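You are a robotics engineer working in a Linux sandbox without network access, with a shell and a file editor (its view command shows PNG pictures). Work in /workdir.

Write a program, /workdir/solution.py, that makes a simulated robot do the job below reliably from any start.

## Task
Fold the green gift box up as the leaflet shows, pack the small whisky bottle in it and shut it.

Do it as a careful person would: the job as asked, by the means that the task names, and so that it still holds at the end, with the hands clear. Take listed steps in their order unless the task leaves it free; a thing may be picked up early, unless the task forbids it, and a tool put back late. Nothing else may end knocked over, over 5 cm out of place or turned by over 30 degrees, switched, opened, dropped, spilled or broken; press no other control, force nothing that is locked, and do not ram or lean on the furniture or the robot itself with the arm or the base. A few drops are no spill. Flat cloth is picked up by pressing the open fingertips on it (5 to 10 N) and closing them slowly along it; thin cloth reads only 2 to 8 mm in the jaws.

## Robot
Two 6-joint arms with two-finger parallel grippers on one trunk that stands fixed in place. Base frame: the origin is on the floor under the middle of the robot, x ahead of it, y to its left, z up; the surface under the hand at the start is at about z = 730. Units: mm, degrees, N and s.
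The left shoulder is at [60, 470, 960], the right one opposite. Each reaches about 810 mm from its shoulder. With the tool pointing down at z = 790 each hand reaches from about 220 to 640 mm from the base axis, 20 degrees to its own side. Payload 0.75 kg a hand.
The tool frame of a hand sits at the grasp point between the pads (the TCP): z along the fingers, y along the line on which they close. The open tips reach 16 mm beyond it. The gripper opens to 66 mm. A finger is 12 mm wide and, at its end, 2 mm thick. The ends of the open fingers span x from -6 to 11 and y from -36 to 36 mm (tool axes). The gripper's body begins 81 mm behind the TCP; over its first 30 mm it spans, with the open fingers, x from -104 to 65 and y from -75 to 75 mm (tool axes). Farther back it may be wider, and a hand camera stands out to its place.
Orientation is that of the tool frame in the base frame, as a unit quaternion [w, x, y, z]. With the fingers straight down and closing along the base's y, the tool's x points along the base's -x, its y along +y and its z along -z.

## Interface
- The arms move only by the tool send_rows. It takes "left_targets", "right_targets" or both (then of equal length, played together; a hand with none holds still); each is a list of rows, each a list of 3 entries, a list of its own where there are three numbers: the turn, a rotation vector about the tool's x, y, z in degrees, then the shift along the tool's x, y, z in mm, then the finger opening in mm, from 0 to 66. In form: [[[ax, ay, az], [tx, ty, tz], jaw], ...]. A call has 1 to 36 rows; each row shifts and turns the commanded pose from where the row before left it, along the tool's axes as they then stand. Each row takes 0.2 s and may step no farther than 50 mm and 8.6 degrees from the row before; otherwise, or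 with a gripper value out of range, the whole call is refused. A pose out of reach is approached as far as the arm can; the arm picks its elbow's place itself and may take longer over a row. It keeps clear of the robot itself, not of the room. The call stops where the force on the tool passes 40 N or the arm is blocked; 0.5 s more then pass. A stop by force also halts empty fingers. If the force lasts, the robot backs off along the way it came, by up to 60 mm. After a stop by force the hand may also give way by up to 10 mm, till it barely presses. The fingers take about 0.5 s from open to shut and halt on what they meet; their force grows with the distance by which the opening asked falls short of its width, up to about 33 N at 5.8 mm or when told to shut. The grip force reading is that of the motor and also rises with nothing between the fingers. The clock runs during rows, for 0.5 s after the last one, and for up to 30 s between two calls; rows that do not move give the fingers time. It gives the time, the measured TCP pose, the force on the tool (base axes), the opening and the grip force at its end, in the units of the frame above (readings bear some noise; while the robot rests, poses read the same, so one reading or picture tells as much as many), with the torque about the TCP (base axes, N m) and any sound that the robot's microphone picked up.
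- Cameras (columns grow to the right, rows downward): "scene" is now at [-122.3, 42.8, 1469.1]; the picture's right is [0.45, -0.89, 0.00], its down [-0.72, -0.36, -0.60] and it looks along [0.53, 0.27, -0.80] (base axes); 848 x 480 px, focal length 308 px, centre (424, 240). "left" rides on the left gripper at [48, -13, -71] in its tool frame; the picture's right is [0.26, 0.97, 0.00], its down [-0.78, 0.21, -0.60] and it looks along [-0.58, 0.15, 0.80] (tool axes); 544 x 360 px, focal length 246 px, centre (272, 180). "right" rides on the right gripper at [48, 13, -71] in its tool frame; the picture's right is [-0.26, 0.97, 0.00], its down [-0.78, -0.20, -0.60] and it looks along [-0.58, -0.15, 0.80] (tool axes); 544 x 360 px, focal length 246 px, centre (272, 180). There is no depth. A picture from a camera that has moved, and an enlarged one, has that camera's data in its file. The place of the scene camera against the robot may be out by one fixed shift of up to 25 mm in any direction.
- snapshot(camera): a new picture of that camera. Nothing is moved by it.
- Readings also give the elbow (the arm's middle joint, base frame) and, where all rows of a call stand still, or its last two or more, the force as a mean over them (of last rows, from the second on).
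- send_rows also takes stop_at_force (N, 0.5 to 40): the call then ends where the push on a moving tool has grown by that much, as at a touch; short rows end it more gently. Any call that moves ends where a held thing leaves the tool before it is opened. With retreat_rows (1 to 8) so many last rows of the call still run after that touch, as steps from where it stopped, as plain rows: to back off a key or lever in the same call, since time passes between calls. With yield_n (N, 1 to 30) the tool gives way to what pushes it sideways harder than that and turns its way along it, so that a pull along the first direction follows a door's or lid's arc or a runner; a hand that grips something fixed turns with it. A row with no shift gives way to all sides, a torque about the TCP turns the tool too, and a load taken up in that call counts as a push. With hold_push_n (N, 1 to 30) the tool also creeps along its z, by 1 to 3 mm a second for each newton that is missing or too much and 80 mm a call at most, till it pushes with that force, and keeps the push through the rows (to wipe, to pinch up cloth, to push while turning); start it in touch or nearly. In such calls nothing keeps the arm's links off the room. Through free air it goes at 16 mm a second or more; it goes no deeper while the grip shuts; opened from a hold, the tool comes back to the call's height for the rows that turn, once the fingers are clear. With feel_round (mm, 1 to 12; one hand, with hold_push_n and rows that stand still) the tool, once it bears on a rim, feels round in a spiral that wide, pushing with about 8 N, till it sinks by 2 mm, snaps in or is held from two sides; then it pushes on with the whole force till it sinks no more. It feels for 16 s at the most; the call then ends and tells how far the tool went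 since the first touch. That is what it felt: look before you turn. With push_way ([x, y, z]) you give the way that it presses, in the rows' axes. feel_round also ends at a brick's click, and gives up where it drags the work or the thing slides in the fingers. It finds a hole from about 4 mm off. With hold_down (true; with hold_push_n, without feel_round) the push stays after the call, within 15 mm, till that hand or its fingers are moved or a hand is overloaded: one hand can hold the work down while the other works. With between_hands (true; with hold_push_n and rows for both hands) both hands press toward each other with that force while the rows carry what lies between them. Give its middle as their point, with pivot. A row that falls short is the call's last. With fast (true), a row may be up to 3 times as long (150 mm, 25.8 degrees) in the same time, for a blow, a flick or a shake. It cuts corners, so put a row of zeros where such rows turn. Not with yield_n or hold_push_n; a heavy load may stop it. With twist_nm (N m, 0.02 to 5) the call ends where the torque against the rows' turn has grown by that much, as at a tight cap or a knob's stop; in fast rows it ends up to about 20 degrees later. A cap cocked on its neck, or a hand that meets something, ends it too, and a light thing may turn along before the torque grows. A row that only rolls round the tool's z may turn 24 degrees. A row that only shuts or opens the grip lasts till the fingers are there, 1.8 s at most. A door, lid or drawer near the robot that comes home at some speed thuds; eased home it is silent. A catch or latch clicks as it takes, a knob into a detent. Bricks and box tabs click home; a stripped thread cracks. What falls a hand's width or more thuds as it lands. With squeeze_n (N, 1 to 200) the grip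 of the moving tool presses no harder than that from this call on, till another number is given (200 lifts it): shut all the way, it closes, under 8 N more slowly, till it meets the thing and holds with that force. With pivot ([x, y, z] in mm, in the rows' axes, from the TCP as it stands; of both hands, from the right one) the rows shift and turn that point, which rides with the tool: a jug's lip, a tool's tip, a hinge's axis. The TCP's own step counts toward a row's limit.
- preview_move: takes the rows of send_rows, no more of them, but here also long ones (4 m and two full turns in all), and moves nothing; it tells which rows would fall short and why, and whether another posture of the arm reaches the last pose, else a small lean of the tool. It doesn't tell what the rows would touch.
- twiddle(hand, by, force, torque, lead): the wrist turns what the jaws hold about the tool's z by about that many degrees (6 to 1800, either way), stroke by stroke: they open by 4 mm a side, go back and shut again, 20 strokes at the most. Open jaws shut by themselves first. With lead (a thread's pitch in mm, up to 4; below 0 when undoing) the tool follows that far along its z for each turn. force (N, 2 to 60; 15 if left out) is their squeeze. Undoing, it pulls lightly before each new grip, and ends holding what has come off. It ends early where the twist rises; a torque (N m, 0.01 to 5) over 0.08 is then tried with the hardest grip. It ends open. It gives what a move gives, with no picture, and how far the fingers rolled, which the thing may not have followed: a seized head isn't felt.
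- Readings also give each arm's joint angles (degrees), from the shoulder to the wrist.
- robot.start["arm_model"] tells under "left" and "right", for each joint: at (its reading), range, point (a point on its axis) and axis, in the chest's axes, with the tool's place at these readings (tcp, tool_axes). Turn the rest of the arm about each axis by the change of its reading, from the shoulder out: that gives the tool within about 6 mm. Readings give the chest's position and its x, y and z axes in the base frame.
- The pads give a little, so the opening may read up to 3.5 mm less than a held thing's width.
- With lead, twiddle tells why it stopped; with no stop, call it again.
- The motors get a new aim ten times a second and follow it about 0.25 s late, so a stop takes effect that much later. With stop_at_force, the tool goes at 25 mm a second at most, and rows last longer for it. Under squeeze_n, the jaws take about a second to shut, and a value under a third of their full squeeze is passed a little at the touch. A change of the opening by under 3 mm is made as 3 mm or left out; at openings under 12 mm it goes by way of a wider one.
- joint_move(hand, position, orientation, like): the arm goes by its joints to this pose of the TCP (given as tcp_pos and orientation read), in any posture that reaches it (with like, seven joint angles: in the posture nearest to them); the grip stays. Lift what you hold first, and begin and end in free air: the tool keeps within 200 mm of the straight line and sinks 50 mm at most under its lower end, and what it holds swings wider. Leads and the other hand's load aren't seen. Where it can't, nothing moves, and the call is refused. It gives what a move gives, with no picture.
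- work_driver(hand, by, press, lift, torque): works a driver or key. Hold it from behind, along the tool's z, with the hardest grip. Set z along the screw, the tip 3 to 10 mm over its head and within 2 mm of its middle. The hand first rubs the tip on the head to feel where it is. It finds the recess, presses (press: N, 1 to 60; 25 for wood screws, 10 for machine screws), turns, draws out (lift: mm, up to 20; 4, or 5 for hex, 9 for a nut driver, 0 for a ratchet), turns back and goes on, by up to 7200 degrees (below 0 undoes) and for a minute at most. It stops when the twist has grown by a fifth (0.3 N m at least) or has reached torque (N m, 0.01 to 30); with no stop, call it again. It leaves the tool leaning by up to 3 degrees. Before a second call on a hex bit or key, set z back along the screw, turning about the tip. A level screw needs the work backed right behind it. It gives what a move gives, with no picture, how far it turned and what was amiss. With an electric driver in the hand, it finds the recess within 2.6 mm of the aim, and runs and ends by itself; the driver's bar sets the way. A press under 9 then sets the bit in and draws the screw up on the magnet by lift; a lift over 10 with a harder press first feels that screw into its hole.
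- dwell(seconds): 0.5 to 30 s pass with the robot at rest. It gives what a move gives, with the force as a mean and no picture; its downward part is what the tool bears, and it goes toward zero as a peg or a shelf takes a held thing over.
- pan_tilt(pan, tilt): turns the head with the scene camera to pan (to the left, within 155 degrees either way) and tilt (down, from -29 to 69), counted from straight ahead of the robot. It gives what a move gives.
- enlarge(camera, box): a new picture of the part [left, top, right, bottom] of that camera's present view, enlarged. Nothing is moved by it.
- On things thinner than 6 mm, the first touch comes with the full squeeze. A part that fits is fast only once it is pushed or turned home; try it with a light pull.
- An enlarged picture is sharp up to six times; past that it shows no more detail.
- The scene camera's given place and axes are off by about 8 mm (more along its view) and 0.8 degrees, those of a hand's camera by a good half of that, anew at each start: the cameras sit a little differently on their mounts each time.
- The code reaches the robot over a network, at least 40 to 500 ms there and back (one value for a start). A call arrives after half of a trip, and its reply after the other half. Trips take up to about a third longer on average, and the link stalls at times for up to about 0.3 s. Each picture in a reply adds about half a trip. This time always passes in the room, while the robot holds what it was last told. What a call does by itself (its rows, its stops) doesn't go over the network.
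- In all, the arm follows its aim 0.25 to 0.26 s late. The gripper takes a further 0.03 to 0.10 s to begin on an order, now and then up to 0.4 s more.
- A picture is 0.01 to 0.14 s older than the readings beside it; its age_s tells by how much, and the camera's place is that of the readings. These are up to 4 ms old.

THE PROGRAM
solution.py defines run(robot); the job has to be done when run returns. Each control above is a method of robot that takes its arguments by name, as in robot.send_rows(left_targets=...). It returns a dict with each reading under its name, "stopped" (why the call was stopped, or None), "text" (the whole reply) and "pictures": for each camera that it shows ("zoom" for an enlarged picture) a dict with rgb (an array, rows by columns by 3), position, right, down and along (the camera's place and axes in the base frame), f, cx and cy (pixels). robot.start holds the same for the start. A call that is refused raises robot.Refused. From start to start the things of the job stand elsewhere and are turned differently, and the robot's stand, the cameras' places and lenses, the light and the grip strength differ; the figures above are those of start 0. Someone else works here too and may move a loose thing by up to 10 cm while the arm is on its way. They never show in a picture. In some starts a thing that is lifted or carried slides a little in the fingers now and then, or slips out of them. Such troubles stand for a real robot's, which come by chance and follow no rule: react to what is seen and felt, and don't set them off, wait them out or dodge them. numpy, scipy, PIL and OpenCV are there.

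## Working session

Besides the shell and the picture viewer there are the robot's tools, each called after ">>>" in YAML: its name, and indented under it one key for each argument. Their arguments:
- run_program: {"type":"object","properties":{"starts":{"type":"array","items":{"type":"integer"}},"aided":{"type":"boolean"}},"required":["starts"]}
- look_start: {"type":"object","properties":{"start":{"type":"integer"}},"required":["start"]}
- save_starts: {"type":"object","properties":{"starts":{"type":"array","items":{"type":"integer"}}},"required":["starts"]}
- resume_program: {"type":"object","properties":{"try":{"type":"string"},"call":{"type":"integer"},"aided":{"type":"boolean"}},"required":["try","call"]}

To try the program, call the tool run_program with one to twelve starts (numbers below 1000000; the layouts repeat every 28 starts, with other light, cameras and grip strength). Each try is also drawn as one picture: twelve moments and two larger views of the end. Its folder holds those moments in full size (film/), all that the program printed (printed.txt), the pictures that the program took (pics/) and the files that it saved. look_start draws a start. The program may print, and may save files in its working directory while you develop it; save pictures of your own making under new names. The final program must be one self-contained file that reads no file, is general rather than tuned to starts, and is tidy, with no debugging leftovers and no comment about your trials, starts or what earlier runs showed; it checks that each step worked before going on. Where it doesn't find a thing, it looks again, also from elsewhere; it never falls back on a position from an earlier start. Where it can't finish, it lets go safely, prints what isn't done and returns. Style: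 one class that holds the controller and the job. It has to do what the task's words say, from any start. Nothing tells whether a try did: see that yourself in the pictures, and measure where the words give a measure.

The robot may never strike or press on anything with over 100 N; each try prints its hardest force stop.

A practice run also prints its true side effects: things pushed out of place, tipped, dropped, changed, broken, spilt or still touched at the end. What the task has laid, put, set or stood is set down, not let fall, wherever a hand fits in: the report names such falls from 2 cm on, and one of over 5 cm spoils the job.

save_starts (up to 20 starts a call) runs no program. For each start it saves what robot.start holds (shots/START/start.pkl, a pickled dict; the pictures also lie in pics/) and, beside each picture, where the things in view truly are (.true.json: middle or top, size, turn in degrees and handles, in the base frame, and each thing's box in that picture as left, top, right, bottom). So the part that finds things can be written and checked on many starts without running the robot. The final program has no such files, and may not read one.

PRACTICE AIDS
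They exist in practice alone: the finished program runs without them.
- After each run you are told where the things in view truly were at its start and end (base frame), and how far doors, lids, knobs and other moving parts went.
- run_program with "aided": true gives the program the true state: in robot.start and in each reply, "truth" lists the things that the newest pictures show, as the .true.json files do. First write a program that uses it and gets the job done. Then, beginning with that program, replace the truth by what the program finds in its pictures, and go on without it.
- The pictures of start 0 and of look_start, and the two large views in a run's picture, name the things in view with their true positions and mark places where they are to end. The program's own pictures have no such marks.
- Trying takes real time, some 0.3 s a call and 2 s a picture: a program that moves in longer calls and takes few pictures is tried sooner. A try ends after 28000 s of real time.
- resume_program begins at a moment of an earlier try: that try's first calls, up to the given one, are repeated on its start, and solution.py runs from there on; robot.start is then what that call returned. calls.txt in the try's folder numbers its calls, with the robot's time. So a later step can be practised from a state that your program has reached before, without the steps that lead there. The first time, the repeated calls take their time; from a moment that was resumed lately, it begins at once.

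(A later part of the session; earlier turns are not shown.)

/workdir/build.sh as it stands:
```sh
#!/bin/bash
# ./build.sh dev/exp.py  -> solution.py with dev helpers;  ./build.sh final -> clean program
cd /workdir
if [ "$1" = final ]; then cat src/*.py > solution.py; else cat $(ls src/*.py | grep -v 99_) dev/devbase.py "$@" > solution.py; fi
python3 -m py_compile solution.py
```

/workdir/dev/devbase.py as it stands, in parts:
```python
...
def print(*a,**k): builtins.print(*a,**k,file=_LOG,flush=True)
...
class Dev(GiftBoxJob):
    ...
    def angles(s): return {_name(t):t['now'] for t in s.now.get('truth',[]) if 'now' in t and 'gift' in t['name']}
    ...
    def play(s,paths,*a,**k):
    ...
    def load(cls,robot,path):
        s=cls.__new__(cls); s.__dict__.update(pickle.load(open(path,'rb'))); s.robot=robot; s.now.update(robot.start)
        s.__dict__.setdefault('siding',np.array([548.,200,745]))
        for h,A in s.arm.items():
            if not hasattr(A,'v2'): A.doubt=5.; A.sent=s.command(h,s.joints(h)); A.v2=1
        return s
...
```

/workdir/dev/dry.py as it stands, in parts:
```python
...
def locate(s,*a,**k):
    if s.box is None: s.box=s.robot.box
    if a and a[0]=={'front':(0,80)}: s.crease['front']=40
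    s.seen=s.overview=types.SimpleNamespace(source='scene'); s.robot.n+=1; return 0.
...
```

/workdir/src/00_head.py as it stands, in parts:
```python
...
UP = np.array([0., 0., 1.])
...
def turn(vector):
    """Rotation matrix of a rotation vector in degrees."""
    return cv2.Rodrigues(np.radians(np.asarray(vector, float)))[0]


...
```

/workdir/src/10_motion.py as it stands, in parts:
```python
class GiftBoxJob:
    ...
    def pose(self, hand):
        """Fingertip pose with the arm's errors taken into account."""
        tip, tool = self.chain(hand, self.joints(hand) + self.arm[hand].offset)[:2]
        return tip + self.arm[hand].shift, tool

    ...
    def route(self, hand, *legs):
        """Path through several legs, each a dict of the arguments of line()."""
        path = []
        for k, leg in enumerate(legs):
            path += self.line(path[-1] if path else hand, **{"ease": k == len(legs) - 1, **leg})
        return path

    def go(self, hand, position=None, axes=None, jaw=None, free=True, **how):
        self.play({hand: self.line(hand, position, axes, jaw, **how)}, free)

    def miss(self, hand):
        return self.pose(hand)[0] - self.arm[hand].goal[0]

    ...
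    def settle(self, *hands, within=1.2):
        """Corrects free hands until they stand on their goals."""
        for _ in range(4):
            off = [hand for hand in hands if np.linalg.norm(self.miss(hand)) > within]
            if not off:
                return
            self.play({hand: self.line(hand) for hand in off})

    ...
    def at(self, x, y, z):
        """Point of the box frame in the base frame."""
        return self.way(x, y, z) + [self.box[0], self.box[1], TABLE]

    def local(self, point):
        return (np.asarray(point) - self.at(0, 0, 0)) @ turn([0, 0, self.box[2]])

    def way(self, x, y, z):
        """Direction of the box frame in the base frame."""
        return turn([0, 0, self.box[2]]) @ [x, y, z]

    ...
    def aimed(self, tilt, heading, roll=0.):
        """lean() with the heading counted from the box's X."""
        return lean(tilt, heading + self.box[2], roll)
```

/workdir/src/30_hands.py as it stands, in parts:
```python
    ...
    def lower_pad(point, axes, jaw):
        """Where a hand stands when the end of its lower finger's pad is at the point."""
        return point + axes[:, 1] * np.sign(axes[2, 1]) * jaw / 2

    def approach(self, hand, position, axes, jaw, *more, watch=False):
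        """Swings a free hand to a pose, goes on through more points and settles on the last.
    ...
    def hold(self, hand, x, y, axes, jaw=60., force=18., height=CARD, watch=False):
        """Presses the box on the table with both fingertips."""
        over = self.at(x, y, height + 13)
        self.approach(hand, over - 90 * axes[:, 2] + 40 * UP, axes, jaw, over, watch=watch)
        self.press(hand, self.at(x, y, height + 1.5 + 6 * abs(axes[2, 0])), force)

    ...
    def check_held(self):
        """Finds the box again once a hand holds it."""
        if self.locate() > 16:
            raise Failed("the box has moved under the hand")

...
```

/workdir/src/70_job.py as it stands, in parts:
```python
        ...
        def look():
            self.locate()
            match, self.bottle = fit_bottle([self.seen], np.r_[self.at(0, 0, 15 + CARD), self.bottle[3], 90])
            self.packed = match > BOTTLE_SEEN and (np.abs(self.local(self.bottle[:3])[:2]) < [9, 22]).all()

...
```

```bash
cd /workdir && for s in 9 12 14 18 21 27; do echo "--- $s"; sed -n '/== front/,/== back/p' runs/056_start$s/log.txt | grep -E "front:|==" | cut -c1-100 | awk '{printf "%s %s %s %s | ", $1,$3,$4,$5; for(i=6;i<=NF;i++) if ($i ~ /front/) printf "%s", $i; printf "\n"}' | tail -n +1 | paste -sd' ' | cut -c1-1800; done
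```

```text
--- 9
#149 front 0  |  #157 [362.8 68.8 -89.2] | front:1/0 #162 [363.3 68.7 -89. | front:1/0 #167 [363.4 68.6 -89. | front:1/0 #171 [363.7 68.6 -88.9] | front:1/0 #175 [363.9 68.6 -88.9] | front:1/0 #179 [365.8 69.2 -88.1] | front:1/0 #183 [366.2 69.3 -87.9] | front:1/0 #187 [366.3 69.2 -87.9] | front:30/31 #200 [366.9 68. -87.7] | front:92/88 #200 back 0  | 
--- 12
#133 front 0  |  #142 [362.3 -29.3 -91.5] | front:1/0 #147 [364.2 -29. -90.5] | front:1/0 #152 [364.4 -29.1 -90.4] | front:0/0 #156 [365.2 -28.9 -90.1] | front:1/0 #160 [366. -28.8 -89.7] | front:1/0 #164 [366.6 -28.7 -89.4] | front:1/0 #168 [366.6 -28.8 -89.4] | front:1/0 #172 [366.8 -28.8 -89.3] | front:1/0 front: finger got under | front #181 [367.2 -28.4 -89.3] | front:0/nan #181 front 1  |  #191 [367.8 -29.6 -89.3] | front:1/0 #195 [368.9 -29.4 -88.8] | front:0/0 #200 [369. -29.3 -88.8] | front:1/0 #204 [370.4 -29.1 -88. | front:0/0 #209 [371.2 -29. -87.6] | front:1/0 #214 [372.1 -28.9 -87.3] | front:0/0 #219 [372.5 -28.8 -87. | front:1/0 #223 [372.8 -28.8 -86.9] | front:1/0 front: finger got under | front #232 [372.7 -28.6 -86.9] | front:0/nan #232 front 2  |  #232 placing the box |  #259 [359.1 -32.2 -87.2] | front:1/0 #263 [359.6 -32.1 -87. | front:30/30 #279 [360.6 -33.6 -86.8] | front:98/nan #279 back 0  | 
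--- 14
#152 front 0  |  #161 [392.2 -31.4 -91.8] | front:0/0 #165 [392.3 -31.4 -91.8] | front:0/0 #169 [393.2 -31.2 -91.4] | front:0/0 #173 [393.3 -31.2 -91.3] | front:0/0 #178 [393.4 -31.1 -91.3] | front:0/0 #184 [394. -31. -91.] | front:2/1 #188 [395.2 -30.8 -90.5] | front:36/36 #203 [396.4 -32.9 -90.4] | front:96/nan #203 back 0  | 
--- 18
#142 front 0  |  #154 [398.3 69. -89.5] | front:1/1 #160 [399.1 68.9 -89.2] | front:13/13 #164 [399. 69. -89.3] | front:53/52 #176 [400.5 67.7 -89.1] | front:91/88 #176 back 0  | 
--- 21
#133 front 0  |  #141 [358.1 -39. -90.6] | front:0/0 #146 [358.3 -39. -90.5] | front:0/0 #151 [358.9 -38.9 -90.2] | front:0/0 #155 [360. -38.6 -89.7] | front:0/0 #159 [360.7 -38.4 -89.4] | front:0/0 #164 [361.2 -38.4 -89.2] | front:0/0 #169 [361.4 -38.4 -89.1] | front:0/0 #174 [361.8 -38.3 -88.9] | front:0/0 front: finger got under | front #183 [362.7 -37.6 -89. | front:-0/nan #183 front 1  |  #193 [363.8 -39. -89.1] | front:0/0 #197 [365.5 -38.6 -88.3] | front:-0/0 #201 [365.7 -38.5 -88.2] | front:0/0 #205 [367.6 -37.9 -87.3] | front:1/1 #209 [368.7 -37.6 -86.9] | front:11/12 #213 [369.3 -37.4 -86.6] | front:43/43 #228 [370. -37.4 -86.5] | front:98/nan #228 back 0  | 
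--- 27
#221 front 0  |  #229 [398.1 -28.5 -88.2] | front:1/0 #233 [398.7 -28.4 -87.9] | front:1/0 #237 [398.8 -28.5 -87.9] | front:1/0 #242 [399. -28.5 -87.8] | front:1/0 #247 [399.9 -28.3 -87.3] | front:1/0 #252 [400.7 -28.2 -87. | front:1/0 #257 [401. -28.3 -86.9] | front:1/0 #261 [402.1 -28.1 -86.3] | front:1/0 front: finger got under | front #270 [402.4 -28.5 -86.2] | front:-0/nan #270 front 1  |  #278 [403.2 -29.3 -86.2] | front:1/0 #283 [403.8 -29.1 -85.9] | front:1/0 #287 [404.4 -29.1 -85.6] | front:1/0 #291 [404.6 -29. -85.5] | front:1/0 #297 [405.8 -28.8 -85. | front:1/0 #303 [407.6 -28.3 -84.1] | front:2/1 #307 [408.9 -28. -83.5] | front:34/33 #318 [409.5 -29. -83.5] | front:12/nan #318 front 2  |  #318 placing the box |  #349 [395.5 -29.6 -88. | front:42/42 #364 [397.6 -31.4 -87.9] | front:98/nan #364 back 0  | 
```

```bash
cd /workdir && ls runs | tr '\n' ' '; echo; cat dev/e31.py dev/e32.py; for d in runs/049* runs/050*; do echo $d; head -60 $d/log.txt | cut -c1-250; done
```

```text
003_start1 004_start1 005_start15 005_start43 006_start15 006_start43 007_start15 008_start15 009_start15 010_start15 011_start15 012_start15 013_start15 014_start15 015_start15 016_start15 017_start15 018_start15 019_start15 020_start15 021_start15 022_start15 023_start15 024_start15 025_start15 026_start15 027_start15 028_start15 029_start15 030_start15 031_start15 032_start15 033_start15 034_start15 035_start15 036_start15 037_start15 038_start15 039_start15 040_start15 041_start15 042_start15 043_start15 044_start15 045_start15 046_start0 046_start10 046_start22 046_start26 046_start3 046_start9 047_start26 047_start4 047_start9 048_start26 048_start4 048_start9 049_start26 050_start26 050_start4 050_start9 051_start26 051_start4 051_start9 052_start9 053_start3 053_start9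 054_start9 055_start4 056_start12 056_start14 056_start18 056_start2 056_start21 056_start27 056_start7 056_start9 
def run(robot):
    j=Dev(robot); j.VERBOSE=('lay_bottle','move_bottle','set_down','drag'); j.stages('prepare','prepare')
def run(robot):
    j=Dev(robot); j.VERBOSE=('drag','fold_front','lift_back','bend_back','fold_ears','roll_side','fold_wing','fold_tuck','pack_bottle','shut_lid','slide_box'); j.stages()
runs/049_start26
#183 == front 0
#189 go press  l at [-18.9  29.4   8.3] miss [-2.9  1.4  0.9] E [  3.5   1.7 -10.7] w 34.2
#190 go press  l at [-18.8  29.    8.4] miss [-2.8  1.   1. ] E [  0.2   0.2 -21.2] w 33.6
#191 box [393.1 -24.3 -91.2] err [ 1.9 -3.  -0.1] |  
#198 pry fold_front  r at [ 32.5 -62.5  25.9] miss [ 2.5 14.1  3.5] E [ 0.3 -0.9 -0.9] w 27.7
#198 pry fold_front  l at [-19.1  28.6   8.5] miss [-2.7  0.3  1.1] E [  0.8  -0.9 -21.7] w 33.6
#199 box [392.5 -24.  -91.2] err [ 1.7 -3.  -0.1] front:1/0 |  
#200 pry fold_front  r at [ 29.3 -86.   12.4] miss [-0.7 -0.4  2. ] E [-0.6  0.6 -2.4] w 27.7
#201 settle pry  r at [ 28.8 -86.   11.5] miss [-1.2 -0.4  1.1] E [ 0.1  0.2 -1. ] w 27.7
#203 pry fold_front front=6 r at [ 34.1 -63.2  22. ] miss [ 4.1 13.4 -0.5] E [ 1.  -1.5  3. ] w 27.7
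#203 pry fold_front  l at [-20.2  29.5   8.7] miss [-4.2  0.5  1.4] E [  2.8   0.2 -23.1] w 33.9
#204 box [395.9 -23.6 -89. ] err [ 1.7 -2.8 -0. ] front:7/6 |  
#205 pry fold_front  r at [ 29.4 -85.7   9.5] miss [-0.6 -0.1 -0.9] E [ 0.7 -0.4  1.5] w 27.7
#207 pry fold_front front=34 r at [ 32.3 -68.6  21.1] miss [ 2.3  8.  -1.3] E [ 1.3 -0.4  3.4] w 28.0
#207 pry fold_front  l at [-20.1  26.5   8.7] miss [-5.6  0.3  1.4] E [  5.    1.2 -24.5] w 33.6
#208 box [398.1 -22.9 -87.8] err [ 1.8 -2.9 -0.2] front:34/33 |  
#209 fold_front front=152 lfe=-28 rfe=-28 r at [29.7 -9.6 22.9] miss [-0.3 -3.1  4.2] E [-3.3  5.1 -9.3] w 27.7
#210 go bear front=159 lfe=-60 rfe=-60 r at [29.8 -8.  19.5] miss [-0.2 -1.5  0.8] E [-0.9  2.2 -7.4] w 27.4
#211 go bear front=162 lfe=-72 rfe=-72 r at [29.9 -7.3 18.1] miss [-0.1 -0.7 -0.5] E [ 0.  1. -6.] w 27.4
#212 fold_front front=88 lfe=-36 rfe=-36 r at [ 31.8 -48.4  35.9] miss [ 1.8 -0.1 -4.1] E [ 0.9 -1.3  3.9] w 27.7
#218 box [400.5 -26.5 -87.6] err [ 2.5 -2.7 -0.1] front:90/nan lfe:-36/-36 rfe:-36/-36 |  
#218 == back 0
#224 set_jaw pinch front=90 l at [-14.8 -51.1  14.2] miss [ 0.2 -0.1  0.4] E [ 0.3  0.1 -0.4] w 0.8
#225 go lift_back front=82 l at [-15.  -51.5  53.9] miss [-0.  -0.5 -4.9] E [-5.  -2.1  5.8] w 0.8
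#231 go lift_back  r at [ 65.1 112.   19.9] miss [1.4 2.2 3.5] E [-1.9  1.2 -2.7] w 33.6
#232 go lift_back front=95 l at [-15.3 -49.2  16.5] miss [-0.3  1.7  2.7] E [ 2.9  0.9 -3.4] w 0.8
#233 set_jaw lift_back front=88 l at [-14.2 -51.   14.8] miss [ 0.8 -0.1  1. ] E [-0.2 -0.  -0.4] w 23.8
#234 go press back=7 rw=6 l at [-15.9 -51.    7.2] miss [-0.9 -0.   1.2] E [  3.6   1.5 -11.1] w 23.2
#235 go press back=10 l at [-15.9 -51.    6.8] miss [-0.9 -0.1  0.8] E [ -0.5  -0.2 -18.4] w 23.5
#236 lift_back rbe=10 rw=1 r at [76.5 29.4 57. ] miss [ 1.  -0.7  0.1] E [-1.   0.8 -0.8] w 33.6
#237 lift_back lid=-2 r at [65.3 89.9 48.8] miss [0.3 1.1 5. ] E [-2.1  1.7 -3.5] w 33.6
#243 box [413.5 -24.8 -86.5] err [11.6 -1.3  0.1] back:90/nan lid:4/nan front:101/nan |  
#243 == sliding the box 0
#247 set_jaw pinch  r at [ 14.5 -48.2  13.1] miss [-0.5  0.3 -0.4] E [ 1.2 -0.7  1.2] w 0.8
#248 step logged  r at [ 15.5 -48.   15.5] miss [ 0.5  0.4 -4. ] E [ 4.4 -2.3  5.9] w 1.1
#249 settle step  r at [ 14.9 -48.8  18.4] miss [-0.1 -0.4 -1.1] E [ 1.3 -0.5  1.6] w 0.8
#250 go step  r at [ 13.8 -47.7  15.2] miss [-1.2  0.7  1.6] E [ 0.5 -0.3 -0.7] w 0.8
#251 set_jaw release  r at [ 14.2 -47.4  15.5] miss [-0.8  1.1  1.9] E [-0.3  0.  -1.4] w 25.8
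#254 box [402.3 -27.8 -90.6] err [11.5 -3.8 -0.2] |  
#254 == sliding the box 1
#261 set_jaw pinch  r at [ 15.3 -48.   14.3] miss [0.3 0.4 0.8] E [-1.   0.4 -1.2] w 0.8
#262 step logged front=82 r at [ 14.5 -45.8  20.6] miss [-0.5  2.6  1.1] E [ 1.5 -1.2  0.6] w 0.8
#263 go step front=85 r at [ 13.  -47.9  16.5] miss [-2.   0.5  3. ] E [-0.   0.1 -2. ] w 0.8
#264 set_jaw release  r at [ 12.7 -48.1  16.5] miss [-2.3  0.3  3. ] E [ 0.4 -0.1 -1.6] w 25.8
#267 box [402.2 -24.3 -90.1] err [12.7 -2.1  0.2] |  
#267 == sliding the box 2
#275 set_jaw pinch  r at [ 13.9 -47.5  15.4] miss [-1.1  0.9  1.8] E [ 0.3 -0.3 -0.8] w 0.8
#276 step logged front=83 r at [ 15.3 -47.   19.8] miss [0.3 1.4 0.2] E [ 0.2 -0.4  0.1] w 0.8
#277 go step  r at [ 14.6 -47.1  15.7] miss [-0.4  1.4  2.2] E [-1.1  0.3 -2.2] w 0.8
#278 set_jaw release  r at [ 14.9 -47.5  15.4] miss [-0.1  1.   1.8] E [-1.4  0.5 -2.2] w 25.8
#281 box [403.2 -27.4 -90. ] err [13.2 -1.9 -0. ] |  
#281 == sliding the box 3
#289 set_jaw pinch  r at [ 14.1 -47.7  14.4] miss [-0.9  0.8  0.9] E [ 0.9 -0.5  0.2] w 0.8
#290 step logged front=83 r at [ 16.3 -47.2  18.7] miss [ 1.3  1.2 -0.8] E [-0.2 -0.3  0.5] w 0.8
#291 go step front=85 r at [ 14.4 -46.9  15.5] miss [-0.6  1.6  2. ] E [-0.4 -0.1 -1.5] w 0.8
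#292 set_jaw release  r at [ 13.9 -49.1  14.8] miss [-1.1 -0.7  1.3] E [-0.2  0.3 -1. ] w 25.8
#295 box [403.5 -26.3 -90.2] err [13.  -1.8  0.1] |  
END FAILED fold_all_ears sliding the box did not come right
runs/050_start26
runs/050_start4
runs/050_start9
```

```bash
cd /workdir && cat > dev/e40.py <<'EOF'
def trial(j,tilt,N,jaw=60.,x=26.,side=0.,outer=False,top=10.5,step=1.):
    h=R; inward=j.way(0,1,0)
    axes=turn(j.way(0,side,0))@j.aimed(tilt,90,-90)
    edge=j.at(x,-92.4,6*abs(np.sin(np.radians(side))))+axes[:,1]*np.sign(axes[:,1]@inward)*(-jaw/2-2 if outer else jaw/2)
    start=edge-5*inward; force=N*inward
    j.play({h:j.route(h,*[dict(position=start+z*UP,axes=axes,jaw=jaw,speed=9.) for z in (26,8)])}); j.settle(h,within=2.)
    j.play({h:j.route(h,dict(position=start,push=-2*UP,speed=3.),dict(position=edge,push=force/2-2*UP,speed=1.5),
            *[dict(push=p*force-d*UP) for p,d in ((.75,2),(1,2))])})
    def rec():
        d=j.local(j.pose(h)[0])-j.local(edge); a=j.angles().get('front',np.nan); return a,f'({d[0]:.1f},{d[1]:.1f},{d[2]:.1f}|{41.4*np.sin(np.radians(a)):.1f})'
    out=[rec()[1]]; best=0
    for z in np.r_[-1:16:step]:
        j.play({h:[(edge+max(z,0)*UP,axes,jaw,force+min(z,0)*UP)]})
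        a,t=rec(); out.append(t); best=max(a,best)
        if a>top or j.miss(h)@inward>6: break
    print(f'#{j.ncall} tilt {tilt} N {N} side {side} outer {outer} jaw {jaw}: best {best:.1f}',' '.join(out))
    j.go(h,edge-6*inward+5*UP,speed=4.,free=False); j.locate({'front':(0,80)})
def run(robot):
    j=Dev.load(robot,'/workdir/runs/056_start2/state_117.pkl'); j.overview=j.look('scene')
    j.hold(L,-16,28,j.aimed(45,0),jaw=34.); j.check_held()
    j.approach(R,j.at(26,-70,90),j.aimed(4,90,-90),60.)
    for k in (dict(tilt=4,N=4),dict(tilt=10,N=4),dict(tilt=20,N=4),dict(tilt=2,N=4),dict(tilt=10,N=4,side=25),dict(tilt=20,N=4,jaw=0.,outer=True),
              dict(tilt=4,N=2.5),dict(tilt=10,N=2.5),dict(tilt=10,N=2.5,side=25),dict(tilt=20,N=2.5,jaw=0.,outer=True)):
        try: trial(j,**k)
        except Failed as e: print('fail',k,e)
EOF
./build.sh dev/e40.py
```

```text
(no output)
```

>>> resume_program:
  try: "056_start2"
  call: 117
  aided: true

```text
start 2: the program ran to its end; ended at 449 s after 155 calls; force stops 0; side effects: gift box is still touched; picture: runs/057_start2/film.png
truly, at the start (base frame, mm): green gift box middle [421.0, -174.0, 731.0], turned -109.0 degrees; small whisky bottle middle [451.0, 124.0, 796.0], turned 140.0 degrees; green gift box inside top [424.0, -175.0, 732.0], turned -109.0 degrees; green gift box right back ear middle [455.0, -291.0, 731.0], turned to 0.0 degrees (shut 90.0, open 0.0); green gift box right outer wall middle [388.0, -270.0, 731.0], turned to -0.0 degrees (shut 90.0, open 0.0); green gift box right wall top middle [380.0, -293.0, 731.0], turned to 0.0 degrees (shut 90.0, open 0.0); green gift box right inner wall middle [373.0, -314.0, 731.0], turned to 0.0 degrees (shut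 90.0, open 0.0); green gift box right lid wing middle [530.0, -304.0, 731.0], turned to 0.0 degrees (shut 90.0, open 0.0); green gift box left front ear middle [387.0, -57.0, 731.0], turned to -0.0 degrees (shut 90.0, open 0.0); green gift box back wall middle [489.0, -197.0, 731.0], turned to -0.0 degrees (shut 90.0, open 0.0); green gift box right front ear middle [322.0, -246.0, 731.0], turned to -0.0 degrees (shut 90.0, open 0.0); green gift box lid middle [556.0, -220.0, 731.0], turned to -0.0 degrees (shut 90.0, open 0.0); green gift box left inner wall middle [469.0, -34.0, 731.0], turned to 0.0 degrees (shut 90.0, open 0.0); green gift box left wall top middle [461.0, -56.0, 731.0], turned to 0.0 degrees (shut 90.0, open 0.0); green gift box left outer wall middle [454.0, -78.0, 731.0], turned to -0.0 degrees (shut 90.0, open 0.0); green gift box front wall middle [353.0, -151.0, 731.0], turned to 0.0 degrees (shut 90.0, open 0.0)
truly, at the end (base frame, mm): green gift box middle [390.0, -27.0, 731.0], turned -92.0 degrees; small whisky bottle middle [551.0, 197.0, 744.0], turned 179.0 degrees; green gift box inside top [394.0, -27.0, 732.0], turned -92.0 degrees; green gift box front wall middle [319.0, -24.0, 731.0], turned to 0.6 degrees (shut 90.0, open 0.0); green gift box back wall middle [462.0, -29.0, 731.0], turned to 0.0 degrees (shut 90.0, open 0.0); green gift box left outer wall middle [394.0, 75.0, 731.0], turned to 0.1 degrees (shut 90.0, open 0.0); green gift box right front ear middle [316.0, -124.0, 731.0], turned to 0.0 degrees (shut 90.0, open 0.0); green gift box left back ear middle [464.0, 71.0, 731.0], turned to 0.1 degrees (shut 90.0, open 0.0); green gift box left wall top middle [395.0, 99.0, 731.0], turned to -0.1 degrees (shut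 90.0, open 0.0); green gift box lid middle [533.0, -32.0, 731.0], turned to -0.0 degrees (shut 90.0, open 0.0); green gift box left front ear middle [324.0, 76.0, 731.0], turned to 0.1 degrees (shut 90.0, open 0.0); green gift box left inner wall middle [396.0, 121.0, 731.0], turned to 0.1 degrees (shut 90.0, open 0.0); green gift box right outer wall middle [386.0, -129.0, 731.0], turned to 0.0 degrees (shut 90.0, open 0.0); green gift box left lid wing middle [539.0, 55.0, 731.0], turned to 0.0 degrees (shut 90.0, open 0.0); green gift box right back ear middle [457.0, -129.0, 731.0], turned to 0.0 degrees (shut 90.0, open 0.0); green gift box right wall top middle [385.0, -152.0, 731.0], turned to -0.0 degrees (shut 90.0, open 0.0)
truly, parts that move: green gift box right back ear turns from 90 (shut) to 0 (open) degrees: 0 at the start, 0 to 0 on the way, 0 at the end; green gift box right outer wall turns from 90 (shut) to 0 (open) degrees: -0 at the start, -0 to -0 on the way, 0 at the end; green gift box right wall top turns from 90 (shut) to 0 (open) degrees: 0 at the start, 0 to 0 on the way, -0 at the end; green gift box right inner wall turns from 90 (shut) to 0 (open) degrees: 0 at the start, 0 to 0 on the way, -0 at the end; green gift box right lid wing turns from 90 (shut) to 0 (open) degrees: 0 at the start, 0 to 0 on the way, 0 at the end; green gift box left front ear turns from 90 (shut) to 0 (open) degrees: -0 at the start, -0 to 0.1 on the way, 0.1 at the end; green gift box back wall turns from 90 (shut) to 0 (open) degrees: -0 at the start, -0 to -0 on the way, 0 at the end; green gift box right front ear turns from 90 (shut) to 0 (open) degrees: -0 at the start, -0 to -0 on the way, 0 at the end
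```

```bash
cd /workdir && cat runs/057_start2/log.txt
```

```text
#122 box [388.5 -26.8 -93.5] err [1.1 0.2 0. ] |  
#138 tilt 4 N 4 side 0.0 outer False jaw 60.0: best 8.9 (0.0,0.0,0.6|0.0) (0.0,0.0,0.6|0.0) (-0.0,0.0,0.6|0.0) (0.0,0.2,0.7|0.1) (0.0,0.2,0.7|0.1) (0.0,0.2,0.7|0.1) (0.0,0.2,0.7|0.1) (0.0,0.7,1.6|0.9) (0.2,0.3,3.6|2.9) (0.0,0.2,4.4|3.5) (0.3,0.3,5.5|4.6) (0.3,0.4,6.4|5.5) (0.1,0.4,7.4|6.4) (7.6,16.1,11.1|-0.0)
#140 box [388.8 -26.8 -93.3] err [0.8 0.2 0. ] front:-0/0 |  
#153 tilt 10 N 4 side 0.0 outer False jaw 60.0: best 4.7 (0.2,-0.1,0.8|0.0) (0.2,0.0,0.9|-0.0) (0.1,0.1,0.9|0.0) (0.1,0.3,1.0|0.1) (0.2,0.4,1.0|0.1) (0.3,0.4,1.2|0.3) (0.1,0.5,2.3|1.4) (0.4,0.6,3.3|2.4) (0.4,0.6,4.2|3.4) (1.7,2.3,5.5|0.5) (7.5,18.3,9.6|0.5)
#155 box [389.3 -26.8 -93. ] err [1.  0.2 0.1] front:1/1 |  
#169 tilt 20 N 4 side 0.0 outer False jaw 60.0: best 7.7 (-0.8,-0.5,1.4|0.5) (-0.8,-0.2,1.4|0.5) (-0.9,-0.0,1.4|0.6) (-0.9,0.3,1.4|0.6) (-0.9,0.3,1.5|0.6) (-0.9,0.3,1.5|0.6) (-0.9,0.4,1.5|0.6) (-1.1,-0.0,3.6|2.7) (-1.1,-0.0,3.7|2.9) (-0.8,0.3,4.7|3.8) (-1.0,0.4,5.7|4.8) (-1.0,0.5,6.6|5.5) (7.4,16.6,10.1|0.1)
#171 box [389.4 -26.8 -92.9] err [0.9 0.3 0.1] front:1/0 |  
#183 tilt 2 N 4 side 0.0 outer False jaw 60.0: best 2.7 (-0.9,0.2,0.6|0.1) (-0.9,0.3,0.6|0.1) (-0.9,0.3,0.6|0.1) (-0.9,0.3,0.6|0.1) (-1.0,0.4,0.6|0.1) (-1.1,0.4,0.7|0.2) (-1.2,0.5,1.6|1.1) (-1.0,0.5,2.5|2.0) (4.3,11.2,6.2|0.6)
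#185 box [390.3 -26.6 -92.5] err [1.1 0.1 0.1] front:1/1 |  
#202 tilt 10 N 4 side 25 outer False jaw 60.0: best 10.1 (1.1,-5.5,2.0|0.6) (-1.0,-0.4,2.1|0.6) (-1.1,-0.1,2.1|0.6) (-1.0,-0.2,2.1|0.6) (-1.0,-0.2,2.1|0.6) (-0.8,-0.3,2.0|0.6) (-0.5,0.1,2.7|1.3) (-0.6,-0.0,3.5|2.0) (-0.8,0.1,4.3|2.7) (-0.7,0.1,5.0|3.5) (-0.9,0.4,6.7|4.8) (-0.7,0.6,7.6|5.8) (-0.7,0.3,8.1|6.4) (-0.7,0.7,9.2|7.3) (5.3,14.0,13.7|-0.0)
#204 box [390.3 -26.6 -92.5] err [1.1 0.  0.1] front:0/0 |  
#211 tilt 20 N 4 side 0.0 outer True jaw 0.0: best -0.0 (-1.1,0.3,1.5|0.0) (-1.2,0.4,1.5|0.0) (-2.0,0.8,1.5|0.0) (-1.5,1.0,1.5|0.0) (-1.1,0.9,1.5|0.0) (5.5,16.3,5.2|-0.0)
#213 box [390.4 -26.6 -92.2] err [ 0.5 -0.   0.1] front:2/0 |  
#226 tilt 4 N 2.5 side 0.0 outer False jaw 60.0: best 4.7 (-0.6,-0.1,0.6|0.0) (-0.6,0.0,0.6|0.0) (-0.4,0.4,0.6|0.0) (-0.4,0.4,0.7|0.1) (-0.4,0.5,0.8|0.1) (-0.4,0.5,0.8|0.1) (-0.7,0.6,2.0|1.4) (-0.7,0.6,2.7|2.0) (-0.5,0.8,3.9|3.2) (-0.4,0.7,4.2|3.4) (5.0,11.4,7.5|0.5)
#228 box [390.9 -26.4 -92.2] err [0.9 0.2 0.1] front:1/1 |  
#244 tilt 10 N 2.5 side 0.0 outer False jaw 60.0: best 9.9 (-0.7,-0.1,0.9|0.5) (-0.7,0.0,0.9|0.5) (-0.7,0.3,1.0|0.5) (-0.7,0.3,1.0|0.5) (-0.7,0.3,1.0|0.5) (-0.7,0.3,1.0|0.5) (-0.6,0.5,1.7|1.3) (-0.7,0.2,2.5|2.1) (-0.7,0.5,3.0|2.8) (-0.6,0.3,5.8|5.5) (-0.6,0.2,6.3|6.0) (-0.6,0.2,6.5|6.2) (-0.5,0.4,7.6|7.1) (3.4,9.2,11.3|-0.0)
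#246 box [390.9 -26.4 -92.2] err [0.9 0.1 0.1] front:0/0 |  
#258 tilt 10 N 2.5 side 25 outer False jaw 60.0: best 1.5 (-1.0,-6.2,2.0|0.0) (-1.3,-5.1,2.1|0.0) (-1.7,0.1,2.3|0.0) (-1.5,0.1,2.2|0.0) (-1.5,0.1,2.3|0.0) (-0.9,0.2,2.7|0.4) (-0.5,0.1,2.8|0.4) (-0.1,0.2,3.8|0.9) (0.4,0.3,4.7|1.1) (4.9,9.3,6.9|0.8)
#260 box [391.1 -26.5 -92.2] err [0.9 0.1 0.1] front:1/1 |  
#270 tilt 20 N 2.5 side 0.0 outer True jaw 0.0: best 1.1 (-1.0,-4.0,1.4|0.8) (-1.4,-0.1,1.6|0.8) (-2.0,0.3,1.4|0.7) (-2.4,0.4,1.4|0.7) (-2.0,0.3,1.6|0.7) (0.5,0.0,2.0|0.8) (0.9,0.0,2.2|0.8) (3.1,5.8,4.4|0.4) (5.6,10.6,4.3|0.4)
#272 box [390.8 -26.6 -92.1] err [ 0.6 -0.   0.1] front:1/1 |  
```

```bash
cd /workdir
cat > dev/e41.py <<'EOF'
h=R; jaw=60.
def P(j,x,tilt,y=0.,z=0.):
    axes=j.aimed(tilt,90,-90); return j.lower_pad(j.at(x,-92.4+y,z+2.9*np.sin(np.radians(tilt))),axes,jaw),axes
def rec(j):
    p,ax=j.pose(h); d=j.local(p-ax[:,1]*np.sign(ax[2,1])*jaw/2)+[0,92.4,0]; a=j.angles().get('front',np.nan)
    return a,f'({d[0]:.1f},{d[1]:.1f},{d[2]:.1f} t{np.degrees(np.arcsin(abs(ax[2,1]))):.0f}|{41.4*np.sin(np.radians(a)):.1f})'
def touch(j,x,tilt,N,high=True):
    inward=j.way(0,1,0); force=N*inward; edge,axes=P(j,x,tilt); start=edge-5*inward
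    if high: j.play({h:j.route(h,*[dict(position=start+z*UP,axes=axes,jaw=jaw,speed=9.) for z in (20,8)])}); j.settle(h,within=2.)
    j.play({h:j.route(h,dict(position=start,axes=axes,push=-2*UP,speed=3.),dict(position=edge,push=force/2-2*UP,speed=1.5),
            *[dict(push=p*force-d*UP) for p,d in ((.75,2),(1,2))])})
    return edge,axes,force
def nudge(j,x,N=3):
    edge,axes,force=touch(j,x,5,N); z0=j.pose(h)[0][2]; out=[rec(j)[1]]
    for z in np.r_[1:12]:
        j.play({h:[(edge+z*UP,axes,jaw,force)]}); out.append(rec(j)[1])
        if j.pose(h)[0][2]>z0+1.3: break
    j.go(h,edge+z*UP-5*j.way(0,1,0),speed=2.5,free=False); out.append(rec(j)[1])
    print(f'#{j.ncall} nudge',*out)
def wedge(j,x,N,steps):
    edge,axes,force=touch(j,x,steps[0][1],N,False); out=[rec(j)[1]]
    for dx,tilt in steps[1:]:
        j.go(h,*P(j,x+dx,tilt),push=force-1.5*UP,speed=3.,spin=2.); a,t=rec(j); out.append(t)
        if a>7 or j.miss(h)@j.way(0,1,0)>8: break
    print(f'#{j.ncall} wedge',N,*out)
    j.go(h,P(j,x+dx,tilt,-8,2)[0],speed=4.,free=False)
    j.go(h,P(j,x,5,-8,20)[0],P(j,x,5)[1]); j.go(h,P(j,x,5,8,20)[0]); j.go(h,P(j,x,5,8,1)[0],push=-4*UP,speed=5.); j.go(h,P(j,x,5,8,20)[0])
    j.locate({'front':(0,80)})
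def run(robot):
    j=Dev.load(robot,'/workdir/runs/056_start2/state_117.pkl'); j.overview=j.look('scene')
    j.hold(L,-16,28,j.aimed(45,0),jaw=34.); j.check_held()
    j.approach(R,j.at(46,-70,90),j.aimed(4,90,-90),60.)
    for N,steps in ((3,[(0,5)]+[(-d,6) for d in range(4,30,4)]),(3,[(0,t) for t in range(5,30,4)]),(3,[(-1.2*(t-5),t) for t in range(5,30,3)]),(3,[(-1.2*(t-5),t) for t in range(5,30,3)])):
        try: nudge(j,50); wedge(j,50,N,steps)
        except Failed as e: print('fail',e)
EOF
./build.sh dev/e41.py
```

```text
(no output)
```

>>> resume_program:
  try: "056_start2"
  call: 117
  aided: true

```text
start 2: the program ran to its end; ended at 393 s after 94 calls; force stops 0; side effects: gift box is still touched; picture: runs/058_start2/film.png
truly, at the start (base frame, mm): green gift box middle [421.0, -174.0, 731.0], turned -109.0 degrees; small whisky bottle middle [451.0, 124.0, 796.0], turned 140.0 degrees; green gift box inside top [424.0, -175.0, 732.0], turned -109.0 degrees; green gift box right back ear middle [455.0, -291.0, 731.0], turned to 0.0 degrees (shut 90.0, open 0.0); green gift box right outer wall middle [388.0, -270.0, 731.0], turned to -0.0 degrees (shut 90.0, open 0.0); green gift box right wall top middle [380.0, -293.0, 731.0], turned to 0.0 degrees (shut 90.0, open 0.0); green gift box right inner wall middle [373.0, -314.0, 731.0], turned to 0.0 degrees (shut 90.0, open 0.0); green gift box right lid wing middle [530.0, -304.0, 731.0], turned to 0.0 degrees (shut 90.0, open 0.0); green gift box left front ear middle [387.0, -57.0, 731.0], turned to -0.0 degrees (shut 90.0, open 0.0); green gift box back wall middle [489.0, -197.0, 731.0], turned to -0.0 degrees (shut 90.0, open 0.0); green gift box right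 front ear middle [322.0, -246.0, 731.0], turned to -0.0 degrees (shut 90.0, open 0.0); green gift box lid middle [556.0, -220.0, 731.0], turned to -0.0 degrees (shut 90.0, open 0.0); green gift box left inner wall middle [469.0, -34.0, 731.0], turned to 0.0 degrees (shut 90.0, open 0.0); green gift box left wall top middle [461.0, -56.0, 731.0], turned to 0.0 degrees (shut 90.0, open 0.0); green gift box left outer wall middle [454.0, -78.0, 731.0], turned to -0.0 degrees (shut 90.0, open 0.0); green gift box front wall middle [353.0, -151.0, 731.0], turned to 0.0 degrees (shut 90.0, open 0.0)
truly, at the end (base frame, mm): green gift box middle [391.0, -26.0, 731.0], turned -93.0 degrees; small whisky bottle middle [551.0, 197.0, 744.0], turned 179.0 degrees; green gift box inside top [395.0, -27.0, 732.0], turned -93.0 degrees; green gift box back wall middle [463.0, -30.0, 731.0], turned to 0.0 degrees (shut 90.0, open 0.0); green gift box right front ear middle [316.0, -123.0, 731.0], turned to 0.0 degrees (shut 90.0, open 0.0); green gift box front wall middle [319.0, -23.0, 731.0], turned to 0.0 degrees (shut 90.0, open 0.0); green gift box left outer wall middle [396.0, 75.0, 731.0], turned to 0.1 degrees (shut 90.0, open 0.0); green gift box right outer wall middle [386.0, -128.0, 731.0], turned to 0.0 degrees (shut 90.0, open 0.0); green gift box left back ear middle [466.0, 70.0, 731.0], turned to 0.1 degrees (shut 90.0, open 0.0); green gift box right wall top middle [385.0, -152.0, 731.0], turned to -0.0 degrees (shut 90.0, open 0.0); green gift box left wall top middle [397.0, 99.0, 731.0], turned to -0.1 degrees (shut 90.0, open 0.0); green gift box right inner wall middle [384.0, -174.0, 731.0], turned to -0.0 degrees (shut 90.0, open 0.0); green gift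 box left front ear middle [325.0, 77.0, 731.0], turned to 0.1 degrees (shut 90.0, open 0.0); green gift box lid middle [534.0, -33.0, 731.0], turned to -0.0 degrees (shut 90.0, open 0.0); green gift box left inner wall middle [398.0, 121.0, 731.0], turned to 0.1 degrees (shut 90.0, open 0.0); green gift box left lid wing middle [540.0, 54.0, 731.0], turned to 0.0 degrees (shut 90.0, open 0.0)
truly, parts that move: green gift box right back ear turns from 90 (shut) to 0 (open) degrees: 0 at the start, 0 to 0.1 on the way, 0.1 at the end; green gift box right outer wall turns from 90 (shut) to 0 (open) degrees: -0 at the start, -0 to -0 on the way, 0 at the end; green gift box right wall top turns from 90 (shut) to 0 (open) degrees: 0 at the start, 0 to 0 on the way, -0 at the end; green gift box right inner wall turns from 90 (shut) to 0 (open) degrees: 0 at the start, 0 to 0 on the way, -0 at the end; green gift box right lid wing turns from 90 (shut) to 0 (open) degrees: 0 at the start, 0 to 0 on the way, 0 at the end; green gift box left front ear turns from 90 (shut) to 0 (open) degrees: -0 at the start, -0 to 0.1 on the way, 0.1 at the end; green gift box back wall turns from 90 (shut) to 0 (open) degrees: -0 at the start, -0 to -0 on the way, 0 at the end; green gift box right front ear turns from 90 (shut) to 0 (open) degrees: -0 at the start, -0 to -0 on the way, 0 at the end
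```

```bash
cd /workdir && cat runs/058_start2/log.txt
```

```text
#123 box [388.8 -27.1 -93.5] err [0.9 0.3 0. ] |  
#131 nudge (50.5,-1.2,0.5 t5|0.1) (50.5,0.2,0.6 t5|0.0) (50.6,0.3,0.7 t5|0.1) (50.7,0.3,0.7 t5|0.1) (50.7,0.4,1.6 t5|1.0) (49.5,-5.2,3.6 t5|0.9)
#139 wedge 3 (50.5,-0.8,0.8 t5|0.9) (50.3,0.4,0.7 t6|0.9) (50.0,0.6,0.7 t6|1.0) (49.7,0.9,0.7 t6|1.0) (49.3,1.2,0.7 t6|1.2) (40.0,2.0,0.7 t6|1.3) (38.2,2.4,0.8 t6|1.3) (30.5,2.5,0.7 t6|1.4)
#145 box [391.2 -26.  -92.8] err [1.1 0.4 0.1] front:0/0 |  
#153 nudge (49.7,-0.4,0.6 t5|0.0) (49.7,-0.2,0.7 t5|0.3) (49.7,-0.2,1.0 t5|0.6) (49.7,-0.2,1.0 t5|0.6) (49.8,-0.1,1.9 t5|1.6) (49.6,-6.1,3.3 t5|0.9)
#160 wedge 3 (49.9,0.1,0.7 t5|0.9) (49.8,-0.1,0.8 t9|1.1) (50.0,-0.0,0.7 t13|1.2) (49.8,0.1,1.0 t17|1.4) (49.9,0.2,1.3 t21|1.4) (50.0,0.3,1.7 t25|1.8) (49.8,0.4,2.3 t29|2.5)
#166 box [391.3 -26.1 -92.7] err [1.1 0.4 0.2] front:0/0 |  
#173 nudge (49.0,-0.0,0.6 t5|0.0) (49.0,0.1,0.6 t5|0.0) (49.1,0.2,1.1 t5|0.7) (49.4,0.2,1.3 t5|0.7) (49.4,0.1,2.2 t5|1.5) (48.6,-6.3,3.7 t5|0.9)
#182 wedge 3 (49.7,0.1,0.7 t5|0.9) (49.5,0.2,0.7 t8|1.0) (45.4,0.1,1.1 t11|1.6) (43.4,0.3,1.0 t14|2.0) (37.9,0.7,1.6 t17|3.1) (34.8,1.0,1.1 t20|3.1) (33.6,1.1,1.3 t23|3.5) (30.7,1.6,1.7 t26|4.5) (26.2,2.5,1.5 t29|5.4)
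#188 box [391.6 -26.1 -92.7] err [1.  0.4 0.1] front:0/0 |  
#196 nudge (49.5,0.1,0.6 t5|0.0) (49.4,0.2,0.7 t5|0.1) (49.4,0.2,0.9 t5|0.4) (49.4,0.1,1.7 t5|1.2) (49.4,0.1,2.4 t5|2.0) (48.7,-5.8,4.5 t5|0.8)
#205 wedge 3 (49.8,-0.1,0.4 t5|0.8) (49.5,0.1,0.5 t8|0.9) (49.2,0.5,1.1 t11|1.2) (41.5,0.3,1.2 t14|2.1) (38.6,0.4,1.6 t17|2.8) (34.6,0.8,1.3 t20|3.2) (33.5,1.0,1.3 t23|3.5) (30.1,1.7,1.3 t26|4.5) (26.1,2.2,1.6 t29|5.4)
#211 box [391.9 -26.2 -92.6] err [0.9 0.3 0.1] front:0/0 |  
```

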